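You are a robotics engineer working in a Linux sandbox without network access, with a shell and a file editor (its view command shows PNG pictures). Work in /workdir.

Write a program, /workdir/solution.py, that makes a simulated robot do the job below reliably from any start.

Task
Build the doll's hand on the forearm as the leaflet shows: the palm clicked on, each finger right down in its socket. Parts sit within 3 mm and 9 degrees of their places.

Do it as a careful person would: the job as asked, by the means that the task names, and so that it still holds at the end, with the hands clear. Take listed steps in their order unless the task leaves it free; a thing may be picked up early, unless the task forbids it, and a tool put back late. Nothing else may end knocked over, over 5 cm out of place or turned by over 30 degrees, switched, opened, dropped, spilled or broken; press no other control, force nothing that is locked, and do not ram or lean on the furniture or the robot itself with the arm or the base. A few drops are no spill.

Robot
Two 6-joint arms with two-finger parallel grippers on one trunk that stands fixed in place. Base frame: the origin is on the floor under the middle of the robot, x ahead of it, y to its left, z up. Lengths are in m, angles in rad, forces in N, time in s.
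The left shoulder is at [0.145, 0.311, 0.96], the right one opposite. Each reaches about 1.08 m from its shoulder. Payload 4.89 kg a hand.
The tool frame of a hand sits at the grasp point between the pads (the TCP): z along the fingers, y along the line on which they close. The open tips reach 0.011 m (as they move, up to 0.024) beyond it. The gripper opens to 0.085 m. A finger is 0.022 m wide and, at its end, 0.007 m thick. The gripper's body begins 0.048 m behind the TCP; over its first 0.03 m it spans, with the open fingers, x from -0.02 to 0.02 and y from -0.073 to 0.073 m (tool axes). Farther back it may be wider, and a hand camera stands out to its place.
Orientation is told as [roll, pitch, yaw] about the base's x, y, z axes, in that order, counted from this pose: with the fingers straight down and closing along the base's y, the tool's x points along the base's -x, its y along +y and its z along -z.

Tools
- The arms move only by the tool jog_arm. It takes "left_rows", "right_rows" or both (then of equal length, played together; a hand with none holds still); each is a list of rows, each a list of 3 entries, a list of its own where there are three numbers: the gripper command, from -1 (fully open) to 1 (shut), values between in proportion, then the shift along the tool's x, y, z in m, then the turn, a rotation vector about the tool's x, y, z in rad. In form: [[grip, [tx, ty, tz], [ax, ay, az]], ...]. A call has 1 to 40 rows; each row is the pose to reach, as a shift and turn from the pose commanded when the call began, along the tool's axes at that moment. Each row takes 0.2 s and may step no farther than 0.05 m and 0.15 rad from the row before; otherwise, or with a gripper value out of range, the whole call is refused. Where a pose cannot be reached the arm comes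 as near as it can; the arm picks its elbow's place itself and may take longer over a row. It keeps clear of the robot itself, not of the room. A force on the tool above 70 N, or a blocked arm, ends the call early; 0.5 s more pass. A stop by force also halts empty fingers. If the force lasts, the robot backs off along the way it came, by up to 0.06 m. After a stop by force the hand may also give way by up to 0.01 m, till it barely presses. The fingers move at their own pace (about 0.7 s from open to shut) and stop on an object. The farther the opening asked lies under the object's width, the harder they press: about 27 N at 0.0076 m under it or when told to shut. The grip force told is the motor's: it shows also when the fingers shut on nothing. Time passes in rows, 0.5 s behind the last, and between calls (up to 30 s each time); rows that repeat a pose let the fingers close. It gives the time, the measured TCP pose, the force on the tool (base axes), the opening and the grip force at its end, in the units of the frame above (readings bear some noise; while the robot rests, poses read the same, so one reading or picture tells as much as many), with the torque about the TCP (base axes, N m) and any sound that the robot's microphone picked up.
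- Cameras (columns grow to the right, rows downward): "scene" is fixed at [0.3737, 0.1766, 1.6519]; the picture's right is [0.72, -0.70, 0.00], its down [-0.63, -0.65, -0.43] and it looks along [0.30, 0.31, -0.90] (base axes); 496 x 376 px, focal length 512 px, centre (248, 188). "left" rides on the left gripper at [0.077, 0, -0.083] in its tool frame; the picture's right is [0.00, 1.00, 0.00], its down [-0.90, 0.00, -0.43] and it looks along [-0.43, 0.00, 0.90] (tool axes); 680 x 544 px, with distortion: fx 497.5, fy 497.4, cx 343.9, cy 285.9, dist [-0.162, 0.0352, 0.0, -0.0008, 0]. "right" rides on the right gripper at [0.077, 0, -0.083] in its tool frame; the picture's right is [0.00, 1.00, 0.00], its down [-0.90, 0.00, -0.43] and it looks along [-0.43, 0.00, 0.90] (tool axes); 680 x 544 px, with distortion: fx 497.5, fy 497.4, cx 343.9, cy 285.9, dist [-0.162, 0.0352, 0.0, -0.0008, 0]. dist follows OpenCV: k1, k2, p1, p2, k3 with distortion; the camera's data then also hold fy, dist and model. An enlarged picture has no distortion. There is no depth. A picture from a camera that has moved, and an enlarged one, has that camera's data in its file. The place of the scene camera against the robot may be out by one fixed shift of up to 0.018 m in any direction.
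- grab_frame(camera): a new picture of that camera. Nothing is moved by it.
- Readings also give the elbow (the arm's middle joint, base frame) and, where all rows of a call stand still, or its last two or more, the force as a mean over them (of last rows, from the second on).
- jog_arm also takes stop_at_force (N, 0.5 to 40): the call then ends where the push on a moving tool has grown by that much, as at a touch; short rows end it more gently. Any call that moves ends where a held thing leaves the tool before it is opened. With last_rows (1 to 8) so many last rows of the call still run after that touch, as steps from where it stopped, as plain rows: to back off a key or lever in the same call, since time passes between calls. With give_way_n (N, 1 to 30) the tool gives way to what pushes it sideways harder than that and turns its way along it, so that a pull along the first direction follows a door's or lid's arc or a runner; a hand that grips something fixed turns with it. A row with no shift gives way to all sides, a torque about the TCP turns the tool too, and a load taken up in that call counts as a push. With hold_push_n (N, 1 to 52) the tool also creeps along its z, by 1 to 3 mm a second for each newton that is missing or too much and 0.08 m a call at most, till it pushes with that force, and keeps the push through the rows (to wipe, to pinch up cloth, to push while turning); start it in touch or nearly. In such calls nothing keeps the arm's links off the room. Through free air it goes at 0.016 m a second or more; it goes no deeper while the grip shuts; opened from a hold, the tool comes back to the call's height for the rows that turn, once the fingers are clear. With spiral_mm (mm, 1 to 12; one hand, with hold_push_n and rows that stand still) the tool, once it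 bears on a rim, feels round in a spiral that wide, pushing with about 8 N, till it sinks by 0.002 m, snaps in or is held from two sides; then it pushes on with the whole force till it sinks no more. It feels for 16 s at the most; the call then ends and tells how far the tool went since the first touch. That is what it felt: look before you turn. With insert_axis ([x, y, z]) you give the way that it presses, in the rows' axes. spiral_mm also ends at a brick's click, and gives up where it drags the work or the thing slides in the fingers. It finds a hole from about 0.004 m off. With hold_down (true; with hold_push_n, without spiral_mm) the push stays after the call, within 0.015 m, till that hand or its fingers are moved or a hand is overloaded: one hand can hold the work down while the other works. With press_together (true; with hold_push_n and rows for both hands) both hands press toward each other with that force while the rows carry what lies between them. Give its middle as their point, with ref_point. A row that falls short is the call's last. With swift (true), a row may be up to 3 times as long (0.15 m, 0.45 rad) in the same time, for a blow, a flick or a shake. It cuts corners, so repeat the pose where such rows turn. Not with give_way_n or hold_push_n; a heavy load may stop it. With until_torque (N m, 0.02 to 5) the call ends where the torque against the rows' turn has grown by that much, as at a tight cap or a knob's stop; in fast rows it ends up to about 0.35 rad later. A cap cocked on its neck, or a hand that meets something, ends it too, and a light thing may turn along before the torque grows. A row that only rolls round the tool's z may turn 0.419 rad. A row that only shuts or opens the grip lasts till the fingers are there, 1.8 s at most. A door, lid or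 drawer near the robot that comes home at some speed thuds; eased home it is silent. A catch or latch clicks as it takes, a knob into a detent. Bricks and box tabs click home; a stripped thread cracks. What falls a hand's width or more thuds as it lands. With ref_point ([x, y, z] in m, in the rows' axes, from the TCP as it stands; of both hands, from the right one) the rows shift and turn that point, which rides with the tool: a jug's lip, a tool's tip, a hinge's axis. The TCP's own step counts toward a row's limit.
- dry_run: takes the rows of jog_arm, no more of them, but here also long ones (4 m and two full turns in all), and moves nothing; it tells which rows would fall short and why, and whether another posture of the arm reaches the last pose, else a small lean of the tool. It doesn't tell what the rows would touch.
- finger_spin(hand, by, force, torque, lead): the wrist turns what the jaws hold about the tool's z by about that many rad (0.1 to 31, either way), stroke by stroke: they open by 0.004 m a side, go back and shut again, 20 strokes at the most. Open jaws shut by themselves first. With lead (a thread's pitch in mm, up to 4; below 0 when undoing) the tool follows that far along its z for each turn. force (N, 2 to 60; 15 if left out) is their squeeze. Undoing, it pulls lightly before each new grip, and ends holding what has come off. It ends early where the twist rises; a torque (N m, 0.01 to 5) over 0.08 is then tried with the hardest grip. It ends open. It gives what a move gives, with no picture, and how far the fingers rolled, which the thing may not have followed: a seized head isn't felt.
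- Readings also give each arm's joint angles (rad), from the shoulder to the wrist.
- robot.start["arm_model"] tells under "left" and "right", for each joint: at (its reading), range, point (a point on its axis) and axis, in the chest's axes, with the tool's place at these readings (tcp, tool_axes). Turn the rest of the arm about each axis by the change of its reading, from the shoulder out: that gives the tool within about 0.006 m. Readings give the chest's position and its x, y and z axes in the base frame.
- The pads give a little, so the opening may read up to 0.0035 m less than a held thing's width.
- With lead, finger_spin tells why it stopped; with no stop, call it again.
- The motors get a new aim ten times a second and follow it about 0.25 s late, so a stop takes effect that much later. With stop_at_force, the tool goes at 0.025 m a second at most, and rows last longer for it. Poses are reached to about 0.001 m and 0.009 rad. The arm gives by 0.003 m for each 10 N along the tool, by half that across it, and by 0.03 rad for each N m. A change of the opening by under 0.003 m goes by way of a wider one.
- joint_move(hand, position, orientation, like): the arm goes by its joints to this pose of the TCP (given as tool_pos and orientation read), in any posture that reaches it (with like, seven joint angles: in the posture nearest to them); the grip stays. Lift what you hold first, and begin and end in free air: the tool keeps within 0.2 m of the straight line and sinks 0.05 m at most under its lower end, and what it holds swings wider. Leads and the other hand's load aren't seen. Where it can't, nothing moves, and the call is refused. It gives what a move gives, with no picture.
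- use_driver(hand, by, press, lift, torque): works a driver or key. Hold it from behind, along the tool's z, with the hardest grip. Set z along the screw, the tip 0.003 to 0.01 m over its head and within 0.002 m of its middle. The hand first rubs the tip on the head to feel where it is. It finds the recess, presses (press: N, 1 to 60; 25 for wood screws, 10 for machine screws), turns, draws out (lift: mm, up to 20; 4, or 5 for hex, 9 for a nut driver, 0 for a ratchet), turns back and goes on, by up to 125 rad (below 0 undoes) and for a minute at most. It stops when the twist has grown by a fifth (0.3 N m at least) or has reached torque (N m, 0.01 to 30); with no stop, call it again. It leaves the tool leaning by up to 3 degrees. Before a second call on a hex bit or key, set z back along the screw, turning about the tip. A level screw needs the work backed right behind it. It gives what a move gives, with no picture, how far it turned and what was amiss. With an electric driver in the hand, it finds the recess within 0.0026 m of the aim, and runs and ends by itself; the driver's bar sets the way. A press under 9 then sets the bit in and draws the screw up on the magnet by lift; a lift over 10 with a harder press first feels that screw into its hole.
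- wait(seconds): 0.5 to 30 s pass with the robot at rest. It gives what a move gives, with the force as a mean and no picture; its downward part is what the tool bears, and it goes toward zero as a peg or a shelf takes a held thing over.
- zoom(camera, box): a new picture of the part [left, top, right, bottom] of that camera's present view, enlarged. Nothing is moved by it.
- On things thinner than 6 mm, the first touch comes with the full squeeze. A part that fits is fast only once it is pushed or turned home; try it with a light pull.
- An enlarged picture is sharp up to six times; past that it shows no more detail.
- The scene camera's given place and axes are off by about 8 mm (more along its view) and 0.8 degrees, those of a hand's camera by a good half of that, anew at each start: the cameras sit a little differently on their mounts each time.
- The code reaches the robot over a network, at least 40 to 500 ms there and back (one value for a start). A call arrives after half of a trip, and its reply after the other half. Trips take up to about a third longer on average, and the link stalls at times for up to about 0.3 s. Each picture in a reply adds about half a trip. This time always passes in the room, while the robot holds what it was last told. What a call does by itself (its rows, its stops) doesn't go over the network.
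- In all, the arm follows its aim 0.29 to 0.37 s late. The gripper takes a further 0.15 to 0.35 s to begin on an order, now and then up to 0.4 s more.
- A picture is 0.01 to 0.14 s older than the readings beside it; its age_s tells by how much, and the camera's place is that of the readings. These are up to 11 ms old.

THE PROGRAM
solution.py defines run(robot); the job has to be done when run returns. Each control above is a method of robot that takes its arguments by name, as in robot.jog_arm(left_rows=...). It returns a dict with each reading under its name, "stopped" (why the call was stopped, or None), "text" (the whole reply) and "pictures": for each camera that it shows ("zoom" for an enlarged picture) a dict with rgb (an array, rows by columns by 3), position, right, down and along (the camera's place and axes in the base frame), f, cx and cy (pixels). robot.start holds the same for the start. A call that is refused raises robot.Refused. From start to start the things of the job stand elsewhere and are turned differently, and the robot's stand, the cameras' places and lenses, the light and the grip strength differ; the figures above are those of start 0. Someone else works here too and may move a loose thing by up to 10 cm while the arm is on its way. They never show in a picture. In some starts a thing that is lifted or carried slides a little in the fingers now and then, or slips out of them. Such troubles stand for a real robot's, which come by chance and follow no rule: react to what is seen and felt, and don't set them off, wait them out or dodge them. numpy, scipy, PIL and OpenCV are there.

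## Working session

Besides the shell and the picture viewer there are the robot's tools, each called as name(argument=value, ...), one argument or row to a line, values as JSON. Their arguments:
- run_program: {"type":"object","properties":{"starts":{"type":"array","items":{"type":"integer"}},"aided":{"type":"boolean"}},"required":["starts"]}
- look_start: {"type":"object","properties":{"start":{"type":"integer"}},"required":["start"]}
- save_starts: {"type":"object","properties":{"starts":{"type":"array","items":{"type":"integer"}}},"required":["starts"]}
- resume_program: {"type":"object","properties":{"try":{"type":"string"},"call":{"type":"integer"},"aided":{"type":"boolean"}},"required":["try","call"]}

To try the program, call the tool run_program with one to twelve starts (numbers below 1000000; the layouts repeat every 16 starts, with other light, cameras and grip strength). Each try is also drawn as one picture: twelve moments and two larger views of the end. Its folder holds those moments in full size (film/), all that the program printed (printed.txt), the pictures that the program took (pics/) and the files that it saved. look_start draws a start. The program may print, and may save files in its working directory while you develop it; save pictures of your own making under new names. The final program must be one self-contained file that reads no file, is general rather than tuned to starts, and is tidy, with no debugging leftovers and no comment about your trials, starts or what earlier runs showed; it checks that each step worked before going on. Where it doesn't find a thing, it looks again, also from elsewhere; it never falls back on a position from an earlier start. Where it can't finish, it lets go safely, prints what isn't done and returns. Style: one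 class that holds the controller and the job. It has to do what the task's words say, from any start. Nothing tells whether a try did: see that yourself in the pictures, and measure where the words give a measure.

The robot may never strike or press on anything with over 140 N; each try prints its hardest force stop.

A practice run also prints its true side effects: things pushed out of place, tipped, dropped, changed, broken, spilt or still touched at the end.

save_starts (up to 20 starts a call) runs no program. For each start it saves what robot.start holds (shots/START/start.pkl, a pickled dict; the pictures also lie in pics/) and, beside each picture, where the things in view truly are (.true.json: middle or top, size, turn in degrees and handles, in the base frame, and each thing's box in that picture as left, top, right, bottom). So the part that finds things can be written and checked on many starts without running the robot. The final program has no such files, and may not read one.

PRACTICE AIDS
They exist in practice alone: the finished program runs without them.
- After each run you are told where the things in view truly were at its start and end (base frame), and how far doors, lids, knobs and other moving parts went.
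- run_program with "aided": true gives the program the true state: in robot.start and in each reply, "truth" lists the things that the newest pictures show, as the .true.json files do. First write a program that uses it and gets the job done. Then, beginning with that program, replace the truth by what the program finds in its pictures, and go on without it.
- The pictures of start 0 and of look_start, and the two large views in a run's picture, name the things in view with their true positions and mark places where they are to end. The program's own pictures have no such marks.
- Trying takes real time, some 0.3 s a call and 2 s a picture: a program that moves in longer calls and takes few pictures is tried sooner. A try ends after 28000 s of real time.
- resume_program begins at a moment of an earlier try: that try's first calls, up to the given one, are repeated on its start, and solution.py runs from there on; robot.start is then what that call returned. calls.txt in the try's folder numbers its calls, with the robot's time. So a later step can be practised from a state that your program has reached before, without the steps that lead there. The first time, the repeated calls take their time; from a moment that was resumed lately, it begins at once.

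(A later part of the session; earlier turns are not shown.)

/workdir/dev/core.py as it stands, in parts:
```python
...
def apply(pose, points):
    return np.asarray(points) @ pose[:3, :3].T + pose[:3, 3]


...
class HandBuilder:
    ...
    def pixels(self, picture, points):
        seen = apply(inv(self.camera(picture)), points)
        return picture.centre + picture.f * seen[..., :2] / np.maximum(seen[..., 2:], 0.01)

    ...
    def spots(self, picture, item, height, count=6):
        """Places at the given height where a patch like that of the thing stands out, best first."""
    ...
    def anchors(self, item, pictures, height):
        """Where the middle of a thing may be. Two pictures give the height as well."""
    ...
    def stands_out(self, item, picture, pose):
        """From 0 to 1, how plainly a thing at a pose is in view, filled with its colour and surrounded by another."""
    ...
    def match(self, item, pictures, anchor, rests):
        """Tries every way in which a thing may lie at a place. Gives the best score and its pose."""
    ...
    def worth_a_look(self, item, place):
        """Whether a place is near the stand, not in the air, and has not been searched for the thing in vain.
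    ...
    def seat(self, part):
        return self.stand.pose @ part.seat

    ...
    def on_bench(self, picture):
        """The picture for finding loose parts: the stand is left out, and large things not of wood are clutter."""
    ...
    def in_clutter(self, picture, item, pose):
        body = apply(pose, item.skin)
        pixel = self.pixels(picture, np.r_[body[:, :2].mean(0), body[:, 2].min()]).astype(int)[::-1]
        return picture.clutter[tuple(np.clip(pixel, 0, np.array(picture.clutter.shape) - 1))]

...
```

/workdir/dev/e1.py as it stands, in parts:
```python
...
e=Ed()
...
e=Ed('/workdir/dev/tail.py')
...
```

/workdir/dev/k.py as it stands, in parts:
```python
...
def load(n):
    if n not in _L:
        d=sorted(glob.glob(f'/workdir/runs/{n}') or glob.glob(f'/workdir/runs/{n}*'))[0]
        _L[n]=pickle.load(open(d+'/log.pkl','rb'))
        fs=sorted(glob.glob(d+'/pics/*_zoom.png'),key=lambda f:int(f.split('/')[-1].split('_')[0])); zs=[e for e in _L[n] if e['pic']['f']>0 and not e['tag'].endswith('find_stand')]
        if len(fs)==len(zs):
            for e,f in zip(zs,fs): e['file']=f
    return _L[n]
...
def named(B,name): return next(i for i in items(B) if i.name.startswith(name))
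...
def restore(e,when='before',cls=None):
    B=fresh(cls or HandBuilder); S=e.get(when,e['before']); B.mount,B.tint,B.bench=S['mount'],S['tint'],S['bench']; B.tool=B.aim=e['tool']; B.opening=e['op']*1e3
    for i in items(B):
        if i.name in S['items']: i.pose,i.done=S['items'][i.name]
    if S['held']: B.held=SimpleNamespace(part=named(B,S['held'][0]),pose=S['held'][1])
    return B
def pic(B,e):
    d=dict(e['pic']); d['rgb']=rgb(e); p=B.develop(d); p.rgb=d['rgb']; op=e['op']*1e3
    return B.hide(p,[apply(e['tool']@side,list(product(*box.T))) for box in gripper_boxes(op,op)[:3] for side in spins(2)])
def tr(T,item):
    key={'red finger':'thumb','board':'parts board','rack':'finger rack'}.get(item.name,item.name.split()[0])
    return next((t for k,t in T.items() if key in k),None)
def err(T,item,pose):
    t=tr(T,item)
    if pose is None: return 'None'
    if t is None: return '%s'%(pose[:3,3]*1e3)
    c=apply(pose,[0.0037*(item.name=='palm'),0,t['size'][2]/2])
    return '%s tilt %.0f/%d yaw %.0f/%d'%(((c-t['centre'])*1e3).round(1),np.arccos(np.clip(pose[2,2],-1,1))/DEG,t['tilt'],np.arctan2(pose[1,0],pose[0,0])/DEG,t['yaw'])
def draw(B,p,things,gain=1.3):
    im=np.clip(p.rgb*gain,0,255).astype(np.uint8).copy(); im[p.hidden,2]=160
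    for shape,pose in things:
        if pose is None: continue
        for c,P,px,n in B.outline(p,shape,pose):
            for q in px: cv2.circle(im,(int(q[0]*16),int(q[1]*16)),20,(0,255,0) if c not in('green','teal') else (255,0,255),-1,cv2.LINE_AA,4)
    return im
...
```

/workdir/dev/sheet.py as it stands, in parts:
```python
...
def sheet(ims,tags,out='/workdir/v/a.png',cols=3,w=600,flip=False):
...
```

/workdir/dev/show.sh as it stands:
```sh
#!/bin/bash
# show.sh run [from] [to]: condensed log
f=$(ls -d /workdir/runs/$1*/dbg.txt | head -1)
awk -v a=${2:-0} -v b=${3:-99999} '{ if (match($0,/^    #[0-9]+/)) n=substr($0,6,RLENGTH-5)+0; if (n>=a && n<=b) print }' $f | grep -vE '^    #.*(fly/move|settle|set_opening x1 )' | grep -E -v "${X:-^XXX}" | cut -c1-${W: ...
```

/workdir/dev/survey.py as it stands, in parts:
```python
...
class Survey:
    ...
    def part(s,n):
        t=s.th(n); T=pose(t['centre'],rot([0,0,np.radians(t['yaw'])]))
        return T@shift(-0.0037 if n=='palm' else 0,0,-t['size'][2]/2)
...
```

run_program(
  starts=[115,118,81,84,87,91,93,94],
  aided=true,
)

```text
start 115: the program ran to its end; ended at 1175 s after 520 calls; force stops 0; side effects: none; picture: runs/040_start115/film.png
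truly, at the start (base frame, m): forearm stand middle [0.627, 0.423, 0.783], turned -100.0 degrees; lace cuff middle [0.604, 0.288, 0.743], turned -99.0 degrees; purple-tipped finger middle [0.605, 0.557, 0.761], turned -99.0 degrees; pink-tipped finger middle [0.598, 0.51, 0.758], turned -99.0 degrees; red-tipped thumb middle [0.646, 0.527, 0.757], turned -99.0 degrees; yellow-tipped finger middle [0.694, 0.543, 0.764], turned -99.0 degrees; green-tipped finger middle [0.687, 0.496, 0.762], turned -99.0 degrees; gold ring middle [0.639, 0.245, 0.742], turned 66.0 degrees; doll palm middle [0.698, 0.229, 0.754], turned 3.0 degrees; finger rack middle [0.646, 0.527, 0.74], turned -99.0 degrees; small parts board middle [0.608, 0.288, 0.74], turned -99.0 degrees
truly, at the end (base frame, m): forearm stand middle [0.634, 0.457, 0.783], turned -96.0 degrees; lace cuff middle [0.634, 0.457, 0.809], turned -140.0 degrees; purple-tipped finger middle [0.632, 0.435, 0.878], turned -5.0 degrees; pink-tipped finger middle [0.636, 0.48, 0.871], turned -79.0 degrees; red-tipped thumb middle [0.631, 0.423, 0.852], turned 164.0 degrees; yellow-tipped finger middle [0.633, 0.45, 0.885], turned -115.0 degrees; green-tipped finger middle [0.635, 0.465, 0.879], turned 54.0 degrees; gold ring middle [0.633, 0.45, 0.874], turned -158.0 degrees; doll palm middle [0.634, 0.453, 0.846], turned -95.0 degrees; small parts board middle [0.608, 0.287, 0.74], turned -99.0 degrees; finger rack middle [0.653, 0.563, 0.74], turned -98.0 degrees; hand leaflet middle [0.933, 0.393, 0.863], turned -98.0 degrees; closed laptop middle [0.726, 0.782, 0.738], turned -9.0 degrees
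cuff #18 ok ; palm #66 ok ; pink #111 ok ; red #160 ok .|.; green #245 ok .; yellow #326 ok ; purple #378 ok ; ring #430 ok .|slipped out; []
calls 520 pictures 139 t 1175 cpu 116

start 118: the program ran to its end; ended at 1610 s after 622 calls; force stops 0; side effects: none; picture: runs/040_start118/film.png
truly, at the start (base frame, m): forearm stand middle [0.656, 0.371, 0.783], turned -78.0 degrees; lace cuff middle [0.604, 0.211, 0.741], turned 114.0 degrees; purple-tipped finger middle [0.647, 0.523, 0.761], turned -107.0 degrees; pink-tipped finger middle [0.633, 0.477, 0.758], turned -107.0 degrees; red-tipped thumb middle [0.683, 0.487, 0.757], turned -107.0 degrees; yellow-tipped finger middle [0.733, 0.496, 0.764], turned -107.0 degrees; green-tipped finger middle [0.719, 0.45, 0.762], turned -107.0 degrees; gold ring middle [0.659, 0.194, 0.734], turned 120.0 degrees; doll palm middle [0.698, 0.24, 0.762], turned -99.0 degrees; finger rack middle [0.683, 0.487, 0.74], turned -107.0 degrees; small parts board middle [0.643, 0.253, 0.74], turned -99.0 degrees; closed laptop middle [0.762, 0.747, 0.738], turned -9.0 degrees
truly, at the end (base frame, m): forearm stand middle [0.644, 0.404, 0.783], turned -80.0 degrees; lace cuff middle [0.645, 0.404, 0.809], turned -137.0 degrees; purple-tipped finger middle [0.648, 0.383, 0.878], turned -38.0 degrees; pink-tipped finger middle [0.64, 0.427, 0.871], turned -3.0 degrees; red-tipped thumb middle [0.651, 0.371, 0.852], turned 21.0 degrees; yellow-tipped finger middle [0.646, 0.398, 0.885], turned -157.0 degrees; green-tipped finger middle [0.643, 0.413, 0.88], turned 39.0 degrees; gold ring middle [0.646, 0.398, 0.873], turned -46.0 degrees; doll palm middle [0.645, 0.4, 0.846], turned -80.0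 degrees; small parts board middle [0.643, 0.253, 0.74], turned -99.0 degrees; finger rack middle [0.658, 0.513, 0.74], turned -108.0 degrees; hand leaflet middle [0.944, 0.372, 0.863], turned -115.0 degrees
cuff #18 ok ; palm #66 ok .|slipped out|.|.; pink #183 ok .|.; red #272 ok .|gripper missed|.; green #382 ok .; yellow #452 ok ; purple #501 ok ; ring #554 ok .; []
calls 622 pictures 157 t 1609 cpu 146

start 81: the program ran to its end; ended at 1405 s after 534 calls; force stops 0; side effects: none; picture: runs/040_start81/film.png
truly, at the start (base frame, m): forearm stand middle [0.621, 0.335, 0.783], turned -123.0 degrees; lace cuff middle [0.611, 0.238, 0.743], turned -104.0 degrees; purple-tipped finger middle [0.605, 0.487, 0.761], turned -99.0 degrees; pink-tipped finger middle [0.598, 0.439, 0.758], turned -99.0 degrees; red-tipped thumb middle [0.646, 0.456, 0.757], turned -99.0 degrees; yellow-tipped finger middle [0.694, 0.473, 0.764], turned -99.0 degrees; green-tipped finger middle [0.687, 0.425, 0.762], turned -99.0 degrees; gold ring middle [0.538, 0.167, 0.734], turned -43.0 degrees; doll palm middle [0.664, 0.17, 0.754], turned 159.0 degrees; small parts board middle [0.614, 0.237, 0.74], turned -104.0 degrees; finger rack middle [0.646, 0.456, 0.74], turned -99.0 degrees
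truly, at the end (base frame, m): forearm stand middle [0.588, 0.343, 0.783], turned -119.0 degrees; lace cuff middle [0.589, 0.344, 0.809], turned -85.0 degrees; purple-tipped finger middle [0.579, 0.325, 0.878], turned 177.0 degrees; pink-tipped finger middle [0.599, 0.363, 0.872], turned 20.0 degrees; red-tipped thumb middle [0.572, 0.314, 0.852], turned -128.0 degrees; yellow-tipped finger middle [0.586, 0.338, 0.885], turned -100.0 degrees; green-tipped finger middle [0.593, 0.351, 0.879], turned -176.0 degrees; gold ring middle [0.585, 0.338, 0.874], turned 90.0 degrees; doll palm middle [0.587, 0.34, 0.846], turned -118.0 degrees; small parts board middle [0.614, 0.237, 0.74], turned -104.0 degrees; finger rack middle [0.655, 0.491, 0.74], turned -99.0 degrees; hand leaflet middle [0.95, 0.364, 0.863], turned -105.0 degrees
cuff #18 ok ; palm #66 ok ; pink #112 ok .|.; red #196 ok ; green #250 ok ; yellow #303 ok .|.; purple #410 ok .; ring #482 ok ; []
calls 534 pictures 142 t 1404 cpu 113

start 84: the program ran to its end; ended at 1861 s after 766 calls; force stops 0; side effects: hd middle on the floor; picture: runs/040_start84/film.png
truly, at the start (base frame, m): forearm stand middle [0.663, 0.391, 0.783], turned -121.0 degrees; lace cuff middle [0.653, 0.266, 0.743], turned -101.0 degrees; purple-tipped finger middle [0.632, 0.517, 0.761], turned -87.0 degrees; pink-tipped finger middle [0.635, 0.469, 0.758], turned -87.0 degrees; red-tipped thumb middle [0.679, 0.496, 0.757], turned -87.0 degrees; yellow-tipped finger middle [0.722, 0.523, 0.764], turned -87.0 degrees; green-tipped finger middle [0.725, 0.475, 0.762], turned -87.0 degrees; gold ring middle [0.789, 0.203, 0.734], turned -48.0 degrees; doll palm middle [0.711, 0.251, 0.762],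 turned -101.0 degrees; finger rack middle [0.679, 0.496, 0.74], turned -87.0 degrees; closed laptop middle [0.762, 0.746, 0.738], turned -9.0 degrees; photo printer middle [0.791, 0.84, 0.783], turned -9.0 degrees; small parts board middle [0.657, 0.265, 0.74], turned -101.0 degrees
truly, at the end (base frame, m): forearm stand middle [0.635, 0.374, 0.783], turned -118.0 degrees; lace cuff middle [0.635, 0.374, 0.809], turned -95.0 degrees; purple-tipped finger middle [0.672, 0.42, 0.734], turned -136.0 degrees; pink-tipped finger middle [0.645, 0.393, 0.872], turned -11.0 degrees; red-tipped thumb middle [0.721, 0.403, 0.75], turned 76.0 degrees; yellow-tipped finger middle [0.385, 0.26, 0.004], turned 114.0 degrees; green-tipped finger middle [0.639, 0.381, 0.879], turned 137.0 degrees; gold ring middle [0.789, 0.203, 0.734], turned -48.0 degrees; doll palm middle [0.633, 0.37, 0.846], turned -118.0 degrees; small parts board middle [0.657, 0.265, 0.74], turned -101.0 degrees; finger rack middle [0.681, 0.533, 0.74], turned -87.0 degrees; hand leaflet middle [0.993, 0.39, 0.863], turned -107.0 degrees
cuff #18 ok ; palm #66 ok ; pink #111 ok ; red #162 FAIL [721, 403, 750] t180 LOST; green #335 ok .|.; yellow #426 FAIL [385, 260, 4] t90 .|.|LOST; purple #651 FAIL [672, 420, 734] t90 no room to take|no room to take|no room to take|no room to take|no room to take|no room to take|no room to take; ['ring']
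calls 766 pictures 297 t 1860 cpu 248

start 87: the program ran to its end; ended at 1693 s after 699 calls; force stops 0; side effects: none; picture: runs/040_start87/film.png
truly, at the start (base frame, m): forearm stand middle [0.598, 0.382, 0.783], turned -98.0 degrees; lace cuff middle [0.757, 0.202, 0.735], turned 60.0 degrees; purple-tipped finger middle [0.608, 0.561, 0.761], turned -97.0 degrees; pink-tipped finger middle [0.602, 0.513, 0.758], turned -97.0 degrees; red-tipped thumb middle [0.65, 0.532, 0.757], turned -97.0 degrees; yellow-tipped finger middle [0.697, 0.55, 0.764], turned -97.0 degrees; green-tipped finger middle [0.692, 0.502, 0.762], turned -97.0 degrees; gold ring middle [0.527, 0.329, 0.738], turned 14.0 degrees; doll palm middle [0.663, 0.275, 0.762], turned -99.0 degrees; finger rack middle [0.65, 0.532, 0.74], turned -97.0 degrees; small parts board middle [0.608, 0.288, 0.74], turned -99.0 degrees
truly, at the end (base frame, m): forearm stand middle [0.567, 0.391, 0.783], turned -89.0 degrees; purple-tipped finger middle [0.567, 0.37, 0.878], turned -60.0 degrees; pink-tipped finger middle [0.567, 0.414, 0.871], turned -105.0 degrees; red-tipped thumb middle [0.568, 0.358, 0.852], turned 36.0 degrees; yellow-tipped finger middle [0.568, 0.385, 0.885], turned 49.0 degrees; green-tipped finger middle [0.567, 0.4, 0.88], turned -133.0 degrees; gold ring middle [0.567, 0.385, 0.873], turned 58.0 degrees; doll palm middle [0.567, 0.387, 0.846], turned -89.0 degrees; small parts board middle [0.608, 0.288, 0.74], turned -99.0 degrees; finger rack middle [0.653, 0.563, 0.74], turned -96.0 degrees; hand leaflet middle [0.943, 0.406, 0.863], turned -98.0 degrees
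cuff #18 ok ; palm #66 ok slipped out|.|.; pink #176 ok .; red #251 ok .; green #320 ok .|.; yellow #410 ok .|arm was held up|arm was held up|arm was held up|slipped out; purple #560 ok ; ring #613 ok .|.; []
calls 699 pictures 176 t 1692 cpu 179

start 91: the program ran to its end; ended at 1346 s after 560 calls; force stops 0; side effects: none; picture: runs/040_start91/film.png
truly, at the start (base frame, m): forearm stand middle [0.825, 0.206, 0.783], turned -162.0 degrees; lace cuff middle [0.717, 0.071, 0.74], turned -175.0 degrees; purple-tipped finger middle [0.934, 0.316, 0.761], turned -146.0 degrees; pink-tipped finger middle [0.894, 0.289, 0.758], turned -146.0 degrees; red-tipped thumb middle [0.939, 0.265, 0.757], turned -146.0 degrees; yellow-tipped finger middle [0.984, 0.242, 0.764], turned -146.0 degrees; green-tipped finger middle [0.945, 0.215, 0.762], turned -146.0 degrees; gold ring middle [0.66, 0.122, 0.734], turned -22.0 degrees; doll palm middle [0.787, -0.021, 0.754], turned 49.0 degrees; small parts board middle [0.753, 0.112, 0.74], turned -133.0 degrees
truly, at the end (base frame, m): forearm stand middle [0.84, 0.172, 0.783], turned -166.0 degrees; lace cuff middle [0.841, 0.172, 0.809], turned 174.0 degrees; purple-tipped finger middle [0.82, 0.167, 0.878], turned 119.0 degrees; pink-tipped finger middle [0.863, 0.178, 0.871], turned 118.0 degrees; red-tipped thumb middle [0.808, 0.164, 0.852], turned 44.0 degrees; yellow-tipped finger middle [0.834, 0.17, 0.885], turned 43.0 degrees; green-tipped finger middle [0.849, 0.174, 0.879], turned 17.0 degrees; gold ring middle [0.834, 0.171, 0.873], turned 48.0 degrees; doll palm middle [0.837, 0.171, 0.846], turned -166.0 degrees; small parts board middle [0.753, 0.112, 0.74], turned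 -133.0 degrees; finger rack middle [0.969, 0.285, 0.74], turned -147.0 degrees; hand leaflet middle [1.087, -0.022, 0.863], turned -151.0 degrees
cuff #18 ok ; palm #66 ok .|no room to take; pink #138 ok .|gripper missed|.; red #240 ok .; green #311 ok ; yellow #360 ok .; purple #439 ok .; ring #509 ok ; []
calls 560 pictures 146 t 1346 cpu 145

start 93: the program ran to its end; ended at 1871 s after 800 calls; force stops 0; side effects: none; picture: runs/040_start93/film.png
truly, at the start (base frame, m): forearm stand middle [0.649, 0.374, 0.783], turned -106.0 degrees; lace cuff middle [0.604, 0.265, 0.743], turned 80.0 degrees; purple-tipped finger middle [0.659, 0.536, 0.761], turned -118.0 degrees; pink-tipped finger middle [0.637, 0.493, 0.758], turned -118.0 degrees; red-tipped thumb middle [0.688, 0.493, 0.757], turned -118.0 degrees; yellow-tipped finger middle [0.739, 0.493, 0.764], turned -118.0 degrees; green-tipped finger middle [0.716, 0.451, 0.762], turned -118.0 degrees; gold ring middle [0.585, 0.202, 0.734], turned -23.0 degrees; doll palm middle [0.714, 0.201, 0.762], turned -86.0 degrees; small parts board middle [0.65, 0.25, 0.74], turned -103.0 degrees; finger rack middle [0.688, 0.493, 0.74], turned -118.0 degrees
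truly, at the end (base frame, m): forearm stand middle [0.624, 0.348, 0.783], turned -105.0 degrees; lace cuff middle [0.624, 0.348, 0.809], turned 109.0 degrees; purple-tipped finger middle [0.679, 0.568, 0.761], turned -118.0 degrees; pink-tipped finger middle [0.63, 0.37, 0.871], turned -152.0 degrees; red-tipped thumb middle [0.616, 0.315, 0.852], turned -126.0 degrees; yellow-tipped finger middle [0.759, 0.526, 0.764], turned -118.0 degrees; green-tipped finger middle [0.626, 0.356, 0.879], turned 32.0 degrees; gold ring middle [0.585, 0.202, 0.734], turned -23.0 degrees; doll palm middle [0.623, 0.344, 0.846], turned -104.0 degrees; finger rack middle [0.708, 0.526, 0.74], turned -118.0 degrees; hand leaflet middle [0.993, 0.355, 0.863], turned -100.0 degrees; small parts board middle [0.65, 0.25, 0.74], turned -103.0 degrees; closed laptop middle [0.762, 0.747, 0.738], turned -9.0 degrees; photo printer middle [0.791, 0.841, 0.783], turned -9.0 degrees
cuff #18 FAIL [653, 372, 819] t35 LOST; palm #423 ok gripper missed|stand nowhere to be se|stand nowhere to be se|gripper missed|stand nowhere to be se|stand nowhere to be se|stand nowhere to be se|stand nowhere to be se|stand nowhere to be se; pink #615 ok ; red #665 ok .|.; green #750 ok ; File "solution.py", line 271, in jog
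    reply = self.robot.jog_arm(left_rows=rows, **options)
  File "solution.py", line 1447, in call
    raise RuntimeError('call budget')
RuntimeError: call budget

calls 800 pictures 325 t 1871 cpu 291

start 94: the program ran to its end; ended at 1861 s after 756 calls; force stops 0; side effects: none; picture: runs/040_start94/film.png
truly, at the start (base frame, m): forearm stand middle [0.657, 0.376, 0.783], turned -110.0 degrees; lace cuff middle [0.77, 0.185, 0.735], turned -126.0 degrees; purple-tipped finger middle [0.66, 0.517, 0.761], turned -104.0 degrees; pink-tipped finger middle [0.649, 0.471, 0.758], turned -104.0 degrees; red-tipped thumb middle [0.698, 0.483, 0.757], turned -104.0 degrees; yellow-tipped finger middle [0.748, 0.496, 0.764], turned -104.0 degrees; green-tipped finger middle [0.736, 0.449, 0.762], turned -104.0 degrees; gold ring middle [0.573, 0.344, 0.734], turned 142.0 degrees; doll palm middle [0.677, 0.185, 0.754], turned -61.0 degrees; small parts board middle [0.643, 0.252, 0.74], turned -99.0 degrees; finger rack middle [0.698, 0.483, 0.74], turned -104.0 degrees
truly, at the end (base frame, m): forearm stand middle [0.675, 0.346, 0.783], turned -106.0 degrees; lace cuff middle [0.675, 0.345, 0.809], turned -131.0 degrees; purple-tipped finger middle [0.669, 0.326, 0.878], turned 76.0 degrees; pink-tipped finger middle [0.681, 0.368, 0.871], turned 123.0 degrees; red-tipped thumb middle [0.666, 0.313, 0.852], turned 19.0 degrees; yellow-tipped finger middle [0.674, 0.34, 0.885], turned -61.0 degrees; green-tipped finger middle [0.677, 0.354, 0.879], turned 155.0 degrees; gold ring middle [0.673, 0.34, 0.873], turned -116.0 degrees; doll palm middle [0.674, 0.342, 0.846], turned -105.0 degrees; small parts board middle [0.642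, 0.254, 0.74], turned -99.0 degrees; finger rack middle [0.707, 0.52, 0.74], turned -104.0 degrees; hand leaflet middle [0.997, 0.354, 0.863], turned -97.0 degrees
cuff #18 ok ; palm #66 ok .|.|slipped out|.|.|.; pink #225 ok ; red #276 ok .|.; green #406 ok .|.|.; yellow #545 ok ; purple #598 ok .; ring #668 ok ; []
calls 756 pictures 201 t 1861 cpu 189
```

```bash
cd /workdir/dev; W=170 X='take_stock|^        (board|tang|rack|ring|cuff|palm|green|yellow|purple|pink)|TEXT|track_stand|PIC|let_go|creep|^    #' ./show.sh 040_start84 162 335 | head -50; python3 - <<'E'
from k import *
L=load('040_start84')
print([(i,e['tag'].split('/')[-2:]) for i,e in enumerate(L) if e['part']=='red finger'][:14])
L=load('040_start93')
print([(i,e['tag'].split('/')[-2:]) for i,e in enumerate(L) if e['part']=='cuff'][:14])
E
```

```text
  check [0.2s] 
===== red finger
        red finger: [ 0.8  0.8 -1.3] tilt 0 yaw -0 (true 0 -87 age 0)
  inspect [1.0s] red finger [ 0.8  0.9 -1.3] tilt 0 yaw 62 (true 0 -87 age 0)
  plan [0.1s] lie None awk False leeway 0.002 run 0.04 cost 3.0 opening 19.4 in part [ 0.  0. 49.] z [0.0, 0.0, -1.0] take [19.5  0.  -0.  -2.6] put [ -8.9 -18.6  38.3  4
  grasp [0.1s] op 9.6 [ 1.1 -0.  -1.2] tilt 0 yaw 17 (true 1 -88 age 0)
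  SETBACK DROP the red finger
  follow_stand [1.2s] [0.7 0.4 1.1] tilt 0 yaw -121 (true 0 -121 age 0)
===== red finger
  check [0.2s] 
  inspect [0.2s] red finger None
  inspect [0.2s] red finger None
  inspect [0.2s] red finger None
        red finger: [0.4 3.5 4.9] tilt 179 yaw 12 (true 180 76 age 0)
  inspect [0.2s] red finger None
  inspect [0.2s] red finger None
        red finger: [ 0.6 -4.   4.5] tilt 178 yaw -4 (true 180 76 age 0)
  inspect [0.2s] red finger None
===== green finger
[(48, ['inspect', 'look_twice']), (49, ['inspect', 'look_twice']), (50, ['place', 'grasp']), (51, ['recover', 'follow_stand']), (52, ['build', 'check']), (53, ['inspect', 'look_twice']), (54, ['inspect', 'look_twice']), (55, ['build', 'locate']), (56, ['build', 'locate']), (57, ['build', 'locate']), (58, ['build', 'locate']), (59, ['build', 'locate']), (60, ['build', 'locate']), (61, ['build', 'locate'])]
[(9, ['build', 'locate']), (10, ['inspect', 'look_twice']), (11, ['inspect', 'look_twice']), (12, ['place', 'grasp']), (13, ['recover', 'follow_stand']), (14, ['build', 'check']), (15, ['build', 'locate']), (16, ['build', 'locate']), (17, ['build', 'locate']), (18, ['inspect', 'look_twice']), (19, ['inspect', 'look_twice']), (20, ['build', 'locate']), (21, ['build', 'locate']), (22, ['build', 'locate'])]
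```

```bash
cd /workdir/dev; python3 - <<'E'
from k import *
L=load('040_start84')
I=[i for i,e in enumerate(L) if e['part']=='red finger' and i>50 and 'look_twice' in e['tag']]
print(I)
E
python3 k.py 040_start84:51,55 040_start93:13,14,15 raw 3 450; cp ../v/a.png ../v/b.png
```

```text
[53, 54, 71, 72, 89, 90, 94, 95, 109, 110, 115, 116]
```

View /workdir/v/b.png

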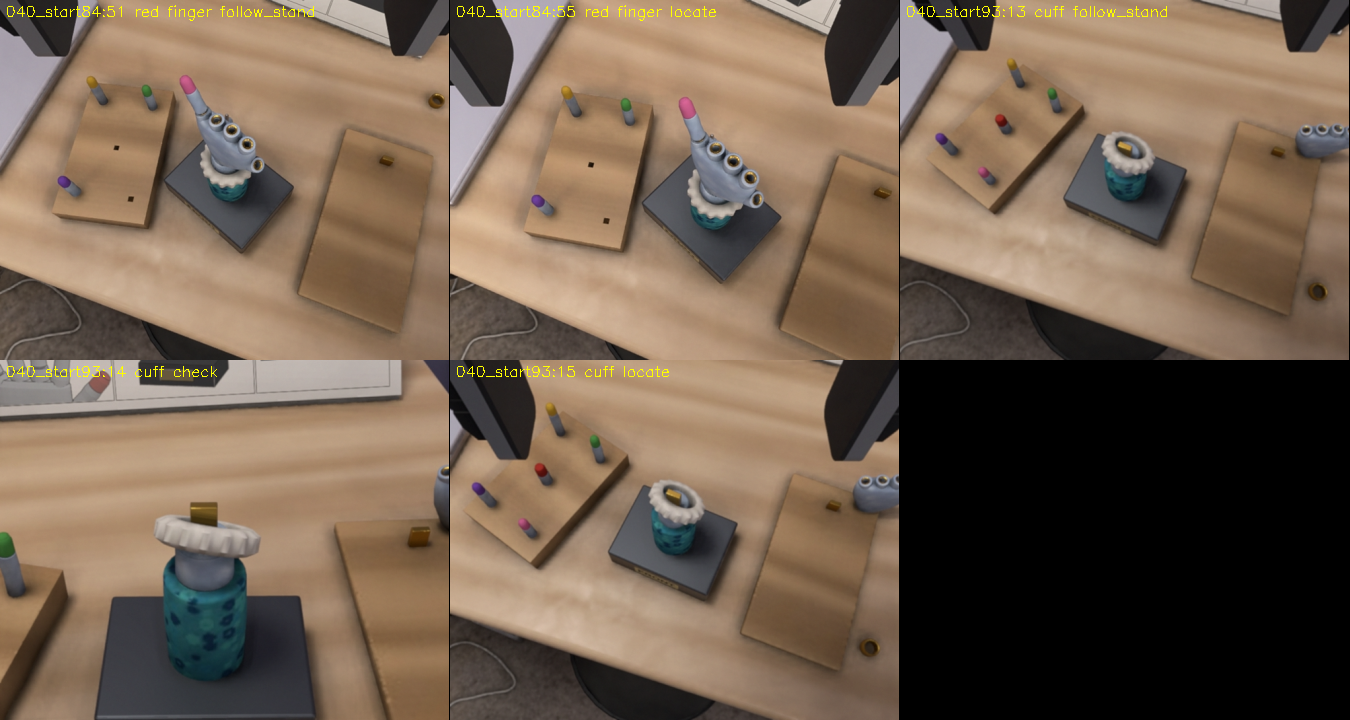

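```bash
cd /workdir/dev; cat > z1.py <<'E'
from k import *
L=load(sys.argv[1]); name=sys.argv[2]; ims=[]
for i in map(int,sys.argv[3:]):
    B=restore(L[i]); part=named(B,name); t=tr(L[i+1]['T'],part)
    P=[B.on_bench(pic(B,e)) for e in L[i:i+2]]
    near=apply(part.pose,part.middle)
    print('near',near*1e3, t)
    for p in P:
        print('px',B.pixels(p,near), 'spots',np.array(B.spots(p,part,max(near[2],B.bench+part.middle[2])))*1e3)
    A=B.anchors(part,P,max(near[2],B.bench+part.middle[2])); print('anchors',np.array(A)*1e3)
    for a in A:
        s,pose=B.match(part,P,a,part.rests+[(B.seat(part),10)])
        print(a*1e3,B.worth_a_look(part,a),s, None if pose is None else (err(L[i+1]['T'],part,pose), [B.in_clutter(p,part,pose) for p in P],[B.stands_out(part,p,pose) for p in P]))
    for p in P: ims.append(draw(B,p,[(part.shape,part.pose)]))
sheet(ims,['']*len(ims),cols=2,w=560,flip=True)
E
python3 z1.py 040_start84 red 94 115
```

```text
near [721.52 406.24 740.88] {'name': 'red-tipped thumb', 'centre': [0.721, 0.403, 0.75], 'size': [0.01, 0.01, 0.04], 'yaw': 76.0, 'tilt': 180, 'foot_top_z': [0.73, 0.77], 'at': 629.8}
px [352.04 274.65] spots []
px [328.43 276.53] spots []
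anchors []
near [721.36 399.33 740.46] {'name': 'red-tipped thumb', 'centre': [0.721, 0.403, 0.75], 'size': [0.01, 0.01, 0.04], 'yaw': 76.0, 'tilt': 180, 'foot_top_z': [0.73, 0.77], 'at': 721.3}
px [330.18 275.1 ] spots []
px [353.28 274.35] spots []
anchors []
```

View /workdir/v/a.png

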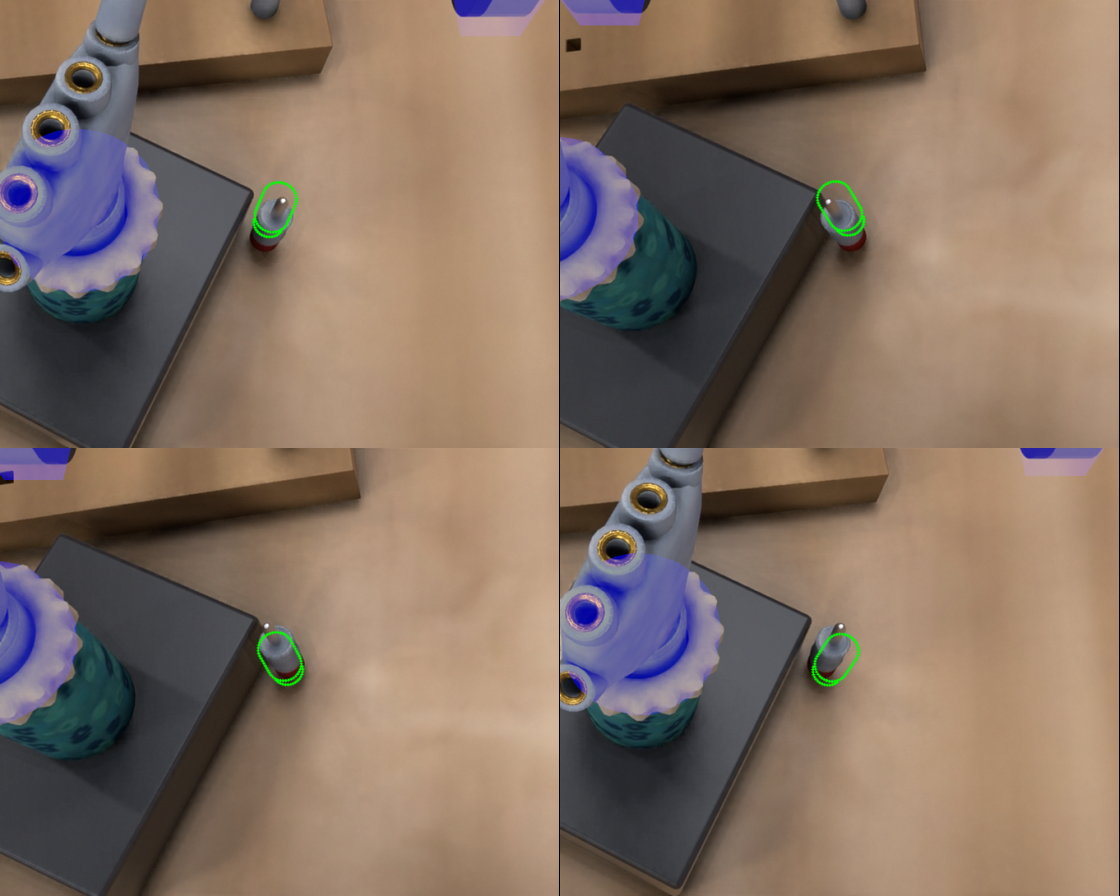

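```bash
cd /workdir/dev; W=210 X='take_stock|^        (board|tang|rack|ring|cuff|palm|green|purple|pink|red)|TEXT|track_stand|look_twice' ./show.sh 040_start84 438 520 | head -90
```

```text
    #438 t=1051 place/lift/move x7 at [719.1 521.  820.4] rpy [-0.  0. 22.] err [-0.6 -1.   0.3] [ 2. -0.  2.] F [-0.2, 0.0, 0.8] op 0.0085   
    #439 t=1053 place/move x5 at [720.7 521.6 993.7] rpy [-0.  0. 22.] err [-2.3 -1.1 -0.7] [ 2. -0.  2.] F [0.4, 0.1, -0.9] op 0.0085   
    #440 t=1056 place/move x9 at [665.1 418.3 992.9] rpy [-0.  1. 55.] err [-0.7  0.2  0.3] [-0.  0. -1.] F [-0.2, -0.3, 1.5] op 0.0085   
    #441 t=1058 place x4 at [665.1 418.3 993. ] rpy [-0.  1. 55.] err [-0.7  0.2  0.2] [-0.  0. -3.] F [0.1, 1.1, -0.5] op 0.0183   thud
  SETBACK DROP the yellow finger
    #443 t=1061 PIC[153] recover/follow_stand
  follow_stand [1.8s] [ 0.  -0.1  1.1] tilt 0 yaw -118 (true 0 -118 age 0)
===== yellow finger
    #445 t=1068 PIC[154] check
  check [0.4s] 
  inspect [0.9s] yellow finger None
    #451 t=1079 PIC[157] locate
        yellow finger: [-4.  -0.9  9.2] tilt 95 yaw -123 (true 90 -71 age 0)
        yellow finger: [ 0.2 -0.6 -0.6] tilt 92 yaw 118 (true 90 -71 age 0)
  inspect [1.4s] yellow finger [ 0.2 -0.6  0.9] tilt 90 yaw 19 (true 90 -71 age 0)
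  plan [2.5s] lie None awk True leeway 0.002 run 0.04 cost 12.6 opening 13.0 in part [-23.   0.  35.] z [0.87, 0.0, -0.5] take [14.2 29.9 -2.4  4.2] put [  2.  -59.5  13.2   7.3]
    #458 t=1105 place/make_room/slide/fly/creep/move x23 at [740.9 498.6 795.4] rpy [-0.  0.  2.] err [-1.  -0.9 -0.4] [ 3. -3. -1.] F [0.0, 1.3, 0.5] op 0.0852 {'stop_at_force': 6}  
    #459 t=1108 place/make_room/slide/creep/move x6 at [739.3 497.2 770. ] rpy [-0.  0.  2.] err [ 0.6 -2.2  0. ] [ 3. -3. -1.] F [-0.2, 0.0, 0.2] op 0.0852 {'stop_at_force': 6}  
    #460 t=1110 place/make_room/slide/creep/move x4 at [739.2 500.  755.5] rpy [0. 0. 2.] err [ 0.5  0.6 -0.5] [-4.  0. -1.] F [-0.2, 0.5, -0.8] op 0.0852 {'stop_at_force': 6}  
    #461 t=1112 place/make_room/slide/set_opening x4 at [739.2 500.  755.8] rpy [0. 0. 2.] err [ 0.4  0.5 -0.6] [-3.  0. -1.] F [-0.8, -0.3, -0.5] op 0.0801   
    #462 t=1116 place/make_room/slide/move x14 at [741.1 536.5 755.8] rpy [0. 0. 2.] err [-1.3  0.1  0.2] [-4. -2. -1.] F [-0.1, 0.0, -0.7] op 0.0801 {'stop_at_force': 25}  
    #463 t=1118 place/make_room/slide/let_go/set_opening x3 at [741.1 536.4 756.2] rpy [0. 0. 2.] err [-1.  -0.1 -0.2] [-3. -1. -1.] F [0.9, -0.7, -0.1] op 0.0853   
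    #464 t=1120 place/make_room/slide/let_go x6 at [741.  537.3 809.3] rpy [0. 0. 2.] err [-0.6  0.9 -1.3] [-2. -2. -0.] F [0.5, 0.2, -0.1] op 0.0853   
    #467 t=1125 PIC[160] place/make_room/slide/follow_stand
  follow_stand [2.2s] [ 0.1 -0.1  1.1] tilt 0 yaw -118 (true 0 -118 age 0)
  make_room [2.5s] slid [-29.9 -17.4   0. ] [ 1.3 37.1  0. ]
===== yellow finger
        yellow finger: [ 0.5 -0.8 -0.8] tilt 94 yaw -167 (true 90 -71 age 0)
  inspect [1.1s] yellow finger [ 0.5 -0.8  2. ] tilt 94 yaw -161 (true 90 -71 age 0)
  plan [1.1s] lie None awk False leeway 0.002 run 0.04 cost 8.6 opening 18 in part [-23.    0.   50.5] z [0.87, 0.0, -0.5] take [14.3 33.7 -2.4  3.6] put [  1.9 -59.4  13.6   7.5]
    #475 t=1153 place/grasp/fly/creep/move x24 at [741.8 446.5 792.5] rpy [-0. 34. 19.] err [-0.4 -1.3 -2.5] [2. 3. 0.] F [-0.6, -0.2, 0.4] op 0.0183 {'stop_at_force': 6}  
    #476 t=1153 PIC[163] place/grasp
    #477 t=1156 place/grasp/creep/move x4 at [733.9 446.9 782.6] rpy [-0. 34. 20.] err [ 0.1  0.4 -0.2] [ 3. -5. -1.] F [-0.7, -0.1, 1.2] op 0.0183 {'stop_at_force': 6}  
    #478 t=1158 place/grasp/creep/move x6 at [717.7 440.3 758. ] rpy [-0. 34. 20.] err [ 0.9 -0.4 -0. ] [ 3. -5. -1.] F [-0.1, 0.3, 0.4] op 0.0183 {'stop_at_force': 6}  
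    #479 t=1161 place/grasp/set_opening x4 at [717.8 440.3 758. ] rpy [-0. 34. 20.] err [ 0.6 -0.3 -0.1] [ 2.  4. -1.] F [-0.9, -0.5, 0.6] op 0.0079   
  grasp [0.1s] op 7.9 [0.3 0.2 2.1] tilt 94 yaw -159 (true 90 -70 age 0)
    #480 t=1163 place/lift/move x7 at [718.3 440.8 778.7] rpy [-0. 34. 20.] err [ 0.3  0.1 -1. ] [0. 3. 1.] F [-0.3, 0.1, 0.1] op 0.0079   
    #483 t=1168 PIC[164] place/insert/look_over_stand
  track_held [0.0s] q [0.89, 0.89, 0.88] in hand [31.4  0.2 43.8] moved [-0.8  0.2 -1.4] [-0. -0.  0.] vs truth [-0.3 -0.5  3.3] tilt 61 yaw 17 (true 57 -44 age 0)
    #486 t=1175 place/insert/fly/creep/move x5 at [611.5 360.7 964.2] rpy [  1. -60.  16.] err [-0.3 -0.3  0.5] [-4.  0.  2.] F [-1.6, -0.1, 0.2] op 0.0079 {'stop_at_force': 6}  
    #487 t=1178 place/insert/creep/move x7 at [610.5 361.1 925.2] rpy [  1. -60.  16.] err [1.1 0.1 0.1] [-4.  0.  2.] F [0.8, -0.3, -0.5] op 0.0079 {'stop_at_force': 6}  
    #488 t=1178 PIC[165] place/insert
  track_held [0.1s] q [0.46, 0.46, 0.47] in hand [31.4  0.2 46.5] moved [-0.8  0.2  1.4] [-0.  0.  0.] vs truth [-1.  -0.2 -0.6] tilt 1 yaw 17 (true 5 -28 age 0)
    #489 t=1180 place/insert/creep/move x3 at [608.8 360.5 923.2] rpy [  1. -60.  16.] err [ 0.2 -0.   0.2] [-4.  0.  1.] F [0.0, -0.7, -0.5] op 0.0079 {'stop_at_force': 6}  
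    #490 t=1187 place/insert/push_home x28 at [606.2 359.9 917.6] rpy [  1. -65.  17.] err [6.4 0.1 0.6] [  1. -78.  -3.] F [-1.9, -0.8, 7.8] op 0.0079 {'hold_push_n': 9, 'give_way_n': 1}  
    #491 t=1193 place/insert/push_home x28 at [605.3 359.  908.9] rpy [  2. -65.  16.] err [ 8.3 -0.6  2.7] [-13.  -2.   3.] F [0.5, -0.7, 1.1] op 0.0079 {'hold_push_n': 9, 'spiral_mm': 2.5} stopped in ro
  push_home [0.0s] True at [0.2 0.1 3.5] 
    #492 t=1195 place/let_go/set_opening x3 at [605.2 359.  909. ] rpy [  2. -65.  16.] err [-0.   0.  -0.1] [0. 2. 0.] F [-0.3, 1.0, 0.4] op 0.0178   thud, thud
    #493 t=1197 place/let_go x6 at [561.1 345.1 931.3] rpy [  2. -65.  16.] err [-0.6  0.4  0.6] [0. 1. 0.] F [1.2, -0.1, 0.4] op 0.0178   
    #496 t=1207 place/check/fly/creep/move x4 at [552.3 411.3 981.2] rpy [  0. -23. -29.] err [-1.1  1.5  0.3] [-1.  2.  3.] F [0.0, -0.6, -1.6] op 0.0851 {'stop_at_force': 6}  
    #497 t=1207 PIC[166] place/check
  check [0.3s] 
===== yellow finger
    #499 t=1210 PIC[167] check
  check [0.2s] 
  inspect [0.2s] yellow finger None
    #505 t=1220 PIC[170] locate
    #507 t=1223 PIC[171] locate
    #509 t=1227 PIC[172] locate
    #511 t=1231 PIC[173] locate
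    #513 t=1235 PIC[174] locate
    #515 t=1241 PIC[175] locate
    #517 t=1246 PIC[176] locate
    #519 t=1250 PIC[177] locate
```

```bash
cd /workdir/dev; grep -A1 -h "#491 " ../runs/040_start84/dbg.txt | cut -c1-700; echo; grep -h "push_home x" ../runs/03[4-9]*/dbg.txt ../runs/040*/dbg.txt | grep spiral | sed 's/.*push_home x//' | sed -E 's/at \[.*\] rpy \[[^]]*\] //' | cut -c1-330 | head -40
```

```text
    #491 t=1193 build/place/insert/push_home x28 at [605.3 359.  908.9] rpy [  2. -65.  16.] err [ 8.3 -0.6  2.7] [-13.  -2.   3.] F [0.5, -0.7, 1.1] op 0.0079 {'hold_push_n': 9, 'spiral_mm': 2.5} stopped in row 26 (left hand): it sank and bears again, or is held from two sides; the commanded pose is now the measured one 
       TEXT t: 1193.1 |  [-0.016, 0.6, 0.0, 2.412, 4.126, 1.84, 0.117]

28 err [-1.1  1.3 12.8] [ -2. -30.   2.] F [0.9, 0.3, 0.3] op 0.0096 {'hold_push_n': 9, 'spiral_mm': 2.5} stopped in row 20 (left hand): it sank and bears again, or is held from two sides; the commanded pose is now the measured one 
28 err [-3.2  0.1 14.7] [ 2. 19.  2.] F [1.0, 0.2, 2.4] op 0.0164 {'hold_push_n': 18, 'spiral_mm': 2.5} stopped in row 18 (left hand): it sank and bears again, or is held from two sides; the commanded pose is now the measured one snap
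28 err [ 4.2 -0.7 -1.3] [-21.  -1. -16.] F [2.6, -0.7, 5.7] op 0.0077 {'hold_push_n': 9, 'spiral_mm': 2.5}  
28 err [ 4.8 -2.6  4.6] [-5. -2.  1.] F [-2.6, 1.9, 8.9] op 0.0077 {'hold_push_n': 9, 'spiral_mm': 2.5}  
28 err [1.6 2.1 8.4] [1. 2. 8.] F [0.6, 0.6, 0.7] op 0.0081 {'hold_push_n': 9, 'spiral_mm': 2.5} stopped in row 28 (left hand): it sank and bears again, or is held from two sides; the commanded pose is now the measured one 
28 err [ 1.8 -0.5  0.8] [-3. -0.  0.] F [-0.2, 0.1, 0.5] op 0.0081 {'hold_push_n': 9, 'spiral_mm': 2.5}  
28 err [ 1.9  0.3 -1.5] [-52.  -1.  -7.] F [-2.8, -3.1, 9.1] op 0.0084 {'hold_push_n': 9, 'spiral_mm': 2.5}  
28 err [ 1.7 -0.9 -1.7] [-26.  -6.  -7.] F [0.3, -2.4, 5.5] op 0.008 {'hold_push_n': 9, 'spiral_mm': 2.5}  
28 err [-0.1 -1.5 13.2] [-14.   8.  -1.] F [-0.2, 0.0, 1.6] op 0.008 {'hold_push_n': 9, 'spiral_mm': 2.5} stopped in row 28 (left hand): it sank and bears again, or is held from two sides; the commanded pose is now the measured one 
28 err [1.8 2.  3.2] [-38.  -0. -23.] F [-0.1, -0.7, 4.1] op 0.0083 {'hold_push_n': 9, 'spiral_mm': 2.5}  
28 err [ 9.9 -0.7  8.5] [-31.  30. -13.] F [0.0, 0.0, 1.1] op 0.0078 {'hold_push_n': 9, 'spiral_mm': 2.5} stopped in row 28 (left hand): it sank and bears again, or is held from two sides; the commanded pose is now the measured one 
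28 err [ 8.3 -0.6  2.7] [-13.  -2.   3.] F [0.5, -0.7, 1.1] op 0.0079 {'hold_push_n': 9, 'spiral_mm': 2.5} stopped in row 26 (left hand): it sank and bears again, or is held from two sides; the commanded pose is now the measured one 
28 err [0.7 2.2 2.6] [-7.  1. -8.] F [-0.7, -1.4, 8.4] op 0.0084 {'hold_push_n': 9, 'spiral_mm': 2.5}  
28 err [0.9 2.4 2.4] [-11.  -1. -24.] F [-1.6, -1.9, 8.3] op 0.0084 {'hold_push_n': 9, 'spiral_mm': 2.5}  
28 err [ 5.9 -2.8  2.7] [ -5. -10. -10.] F [1.3, 1.4, 7.9] op 0.0084 {'hold_push_n': 9, 'spiral_mm': 2.5}  
```

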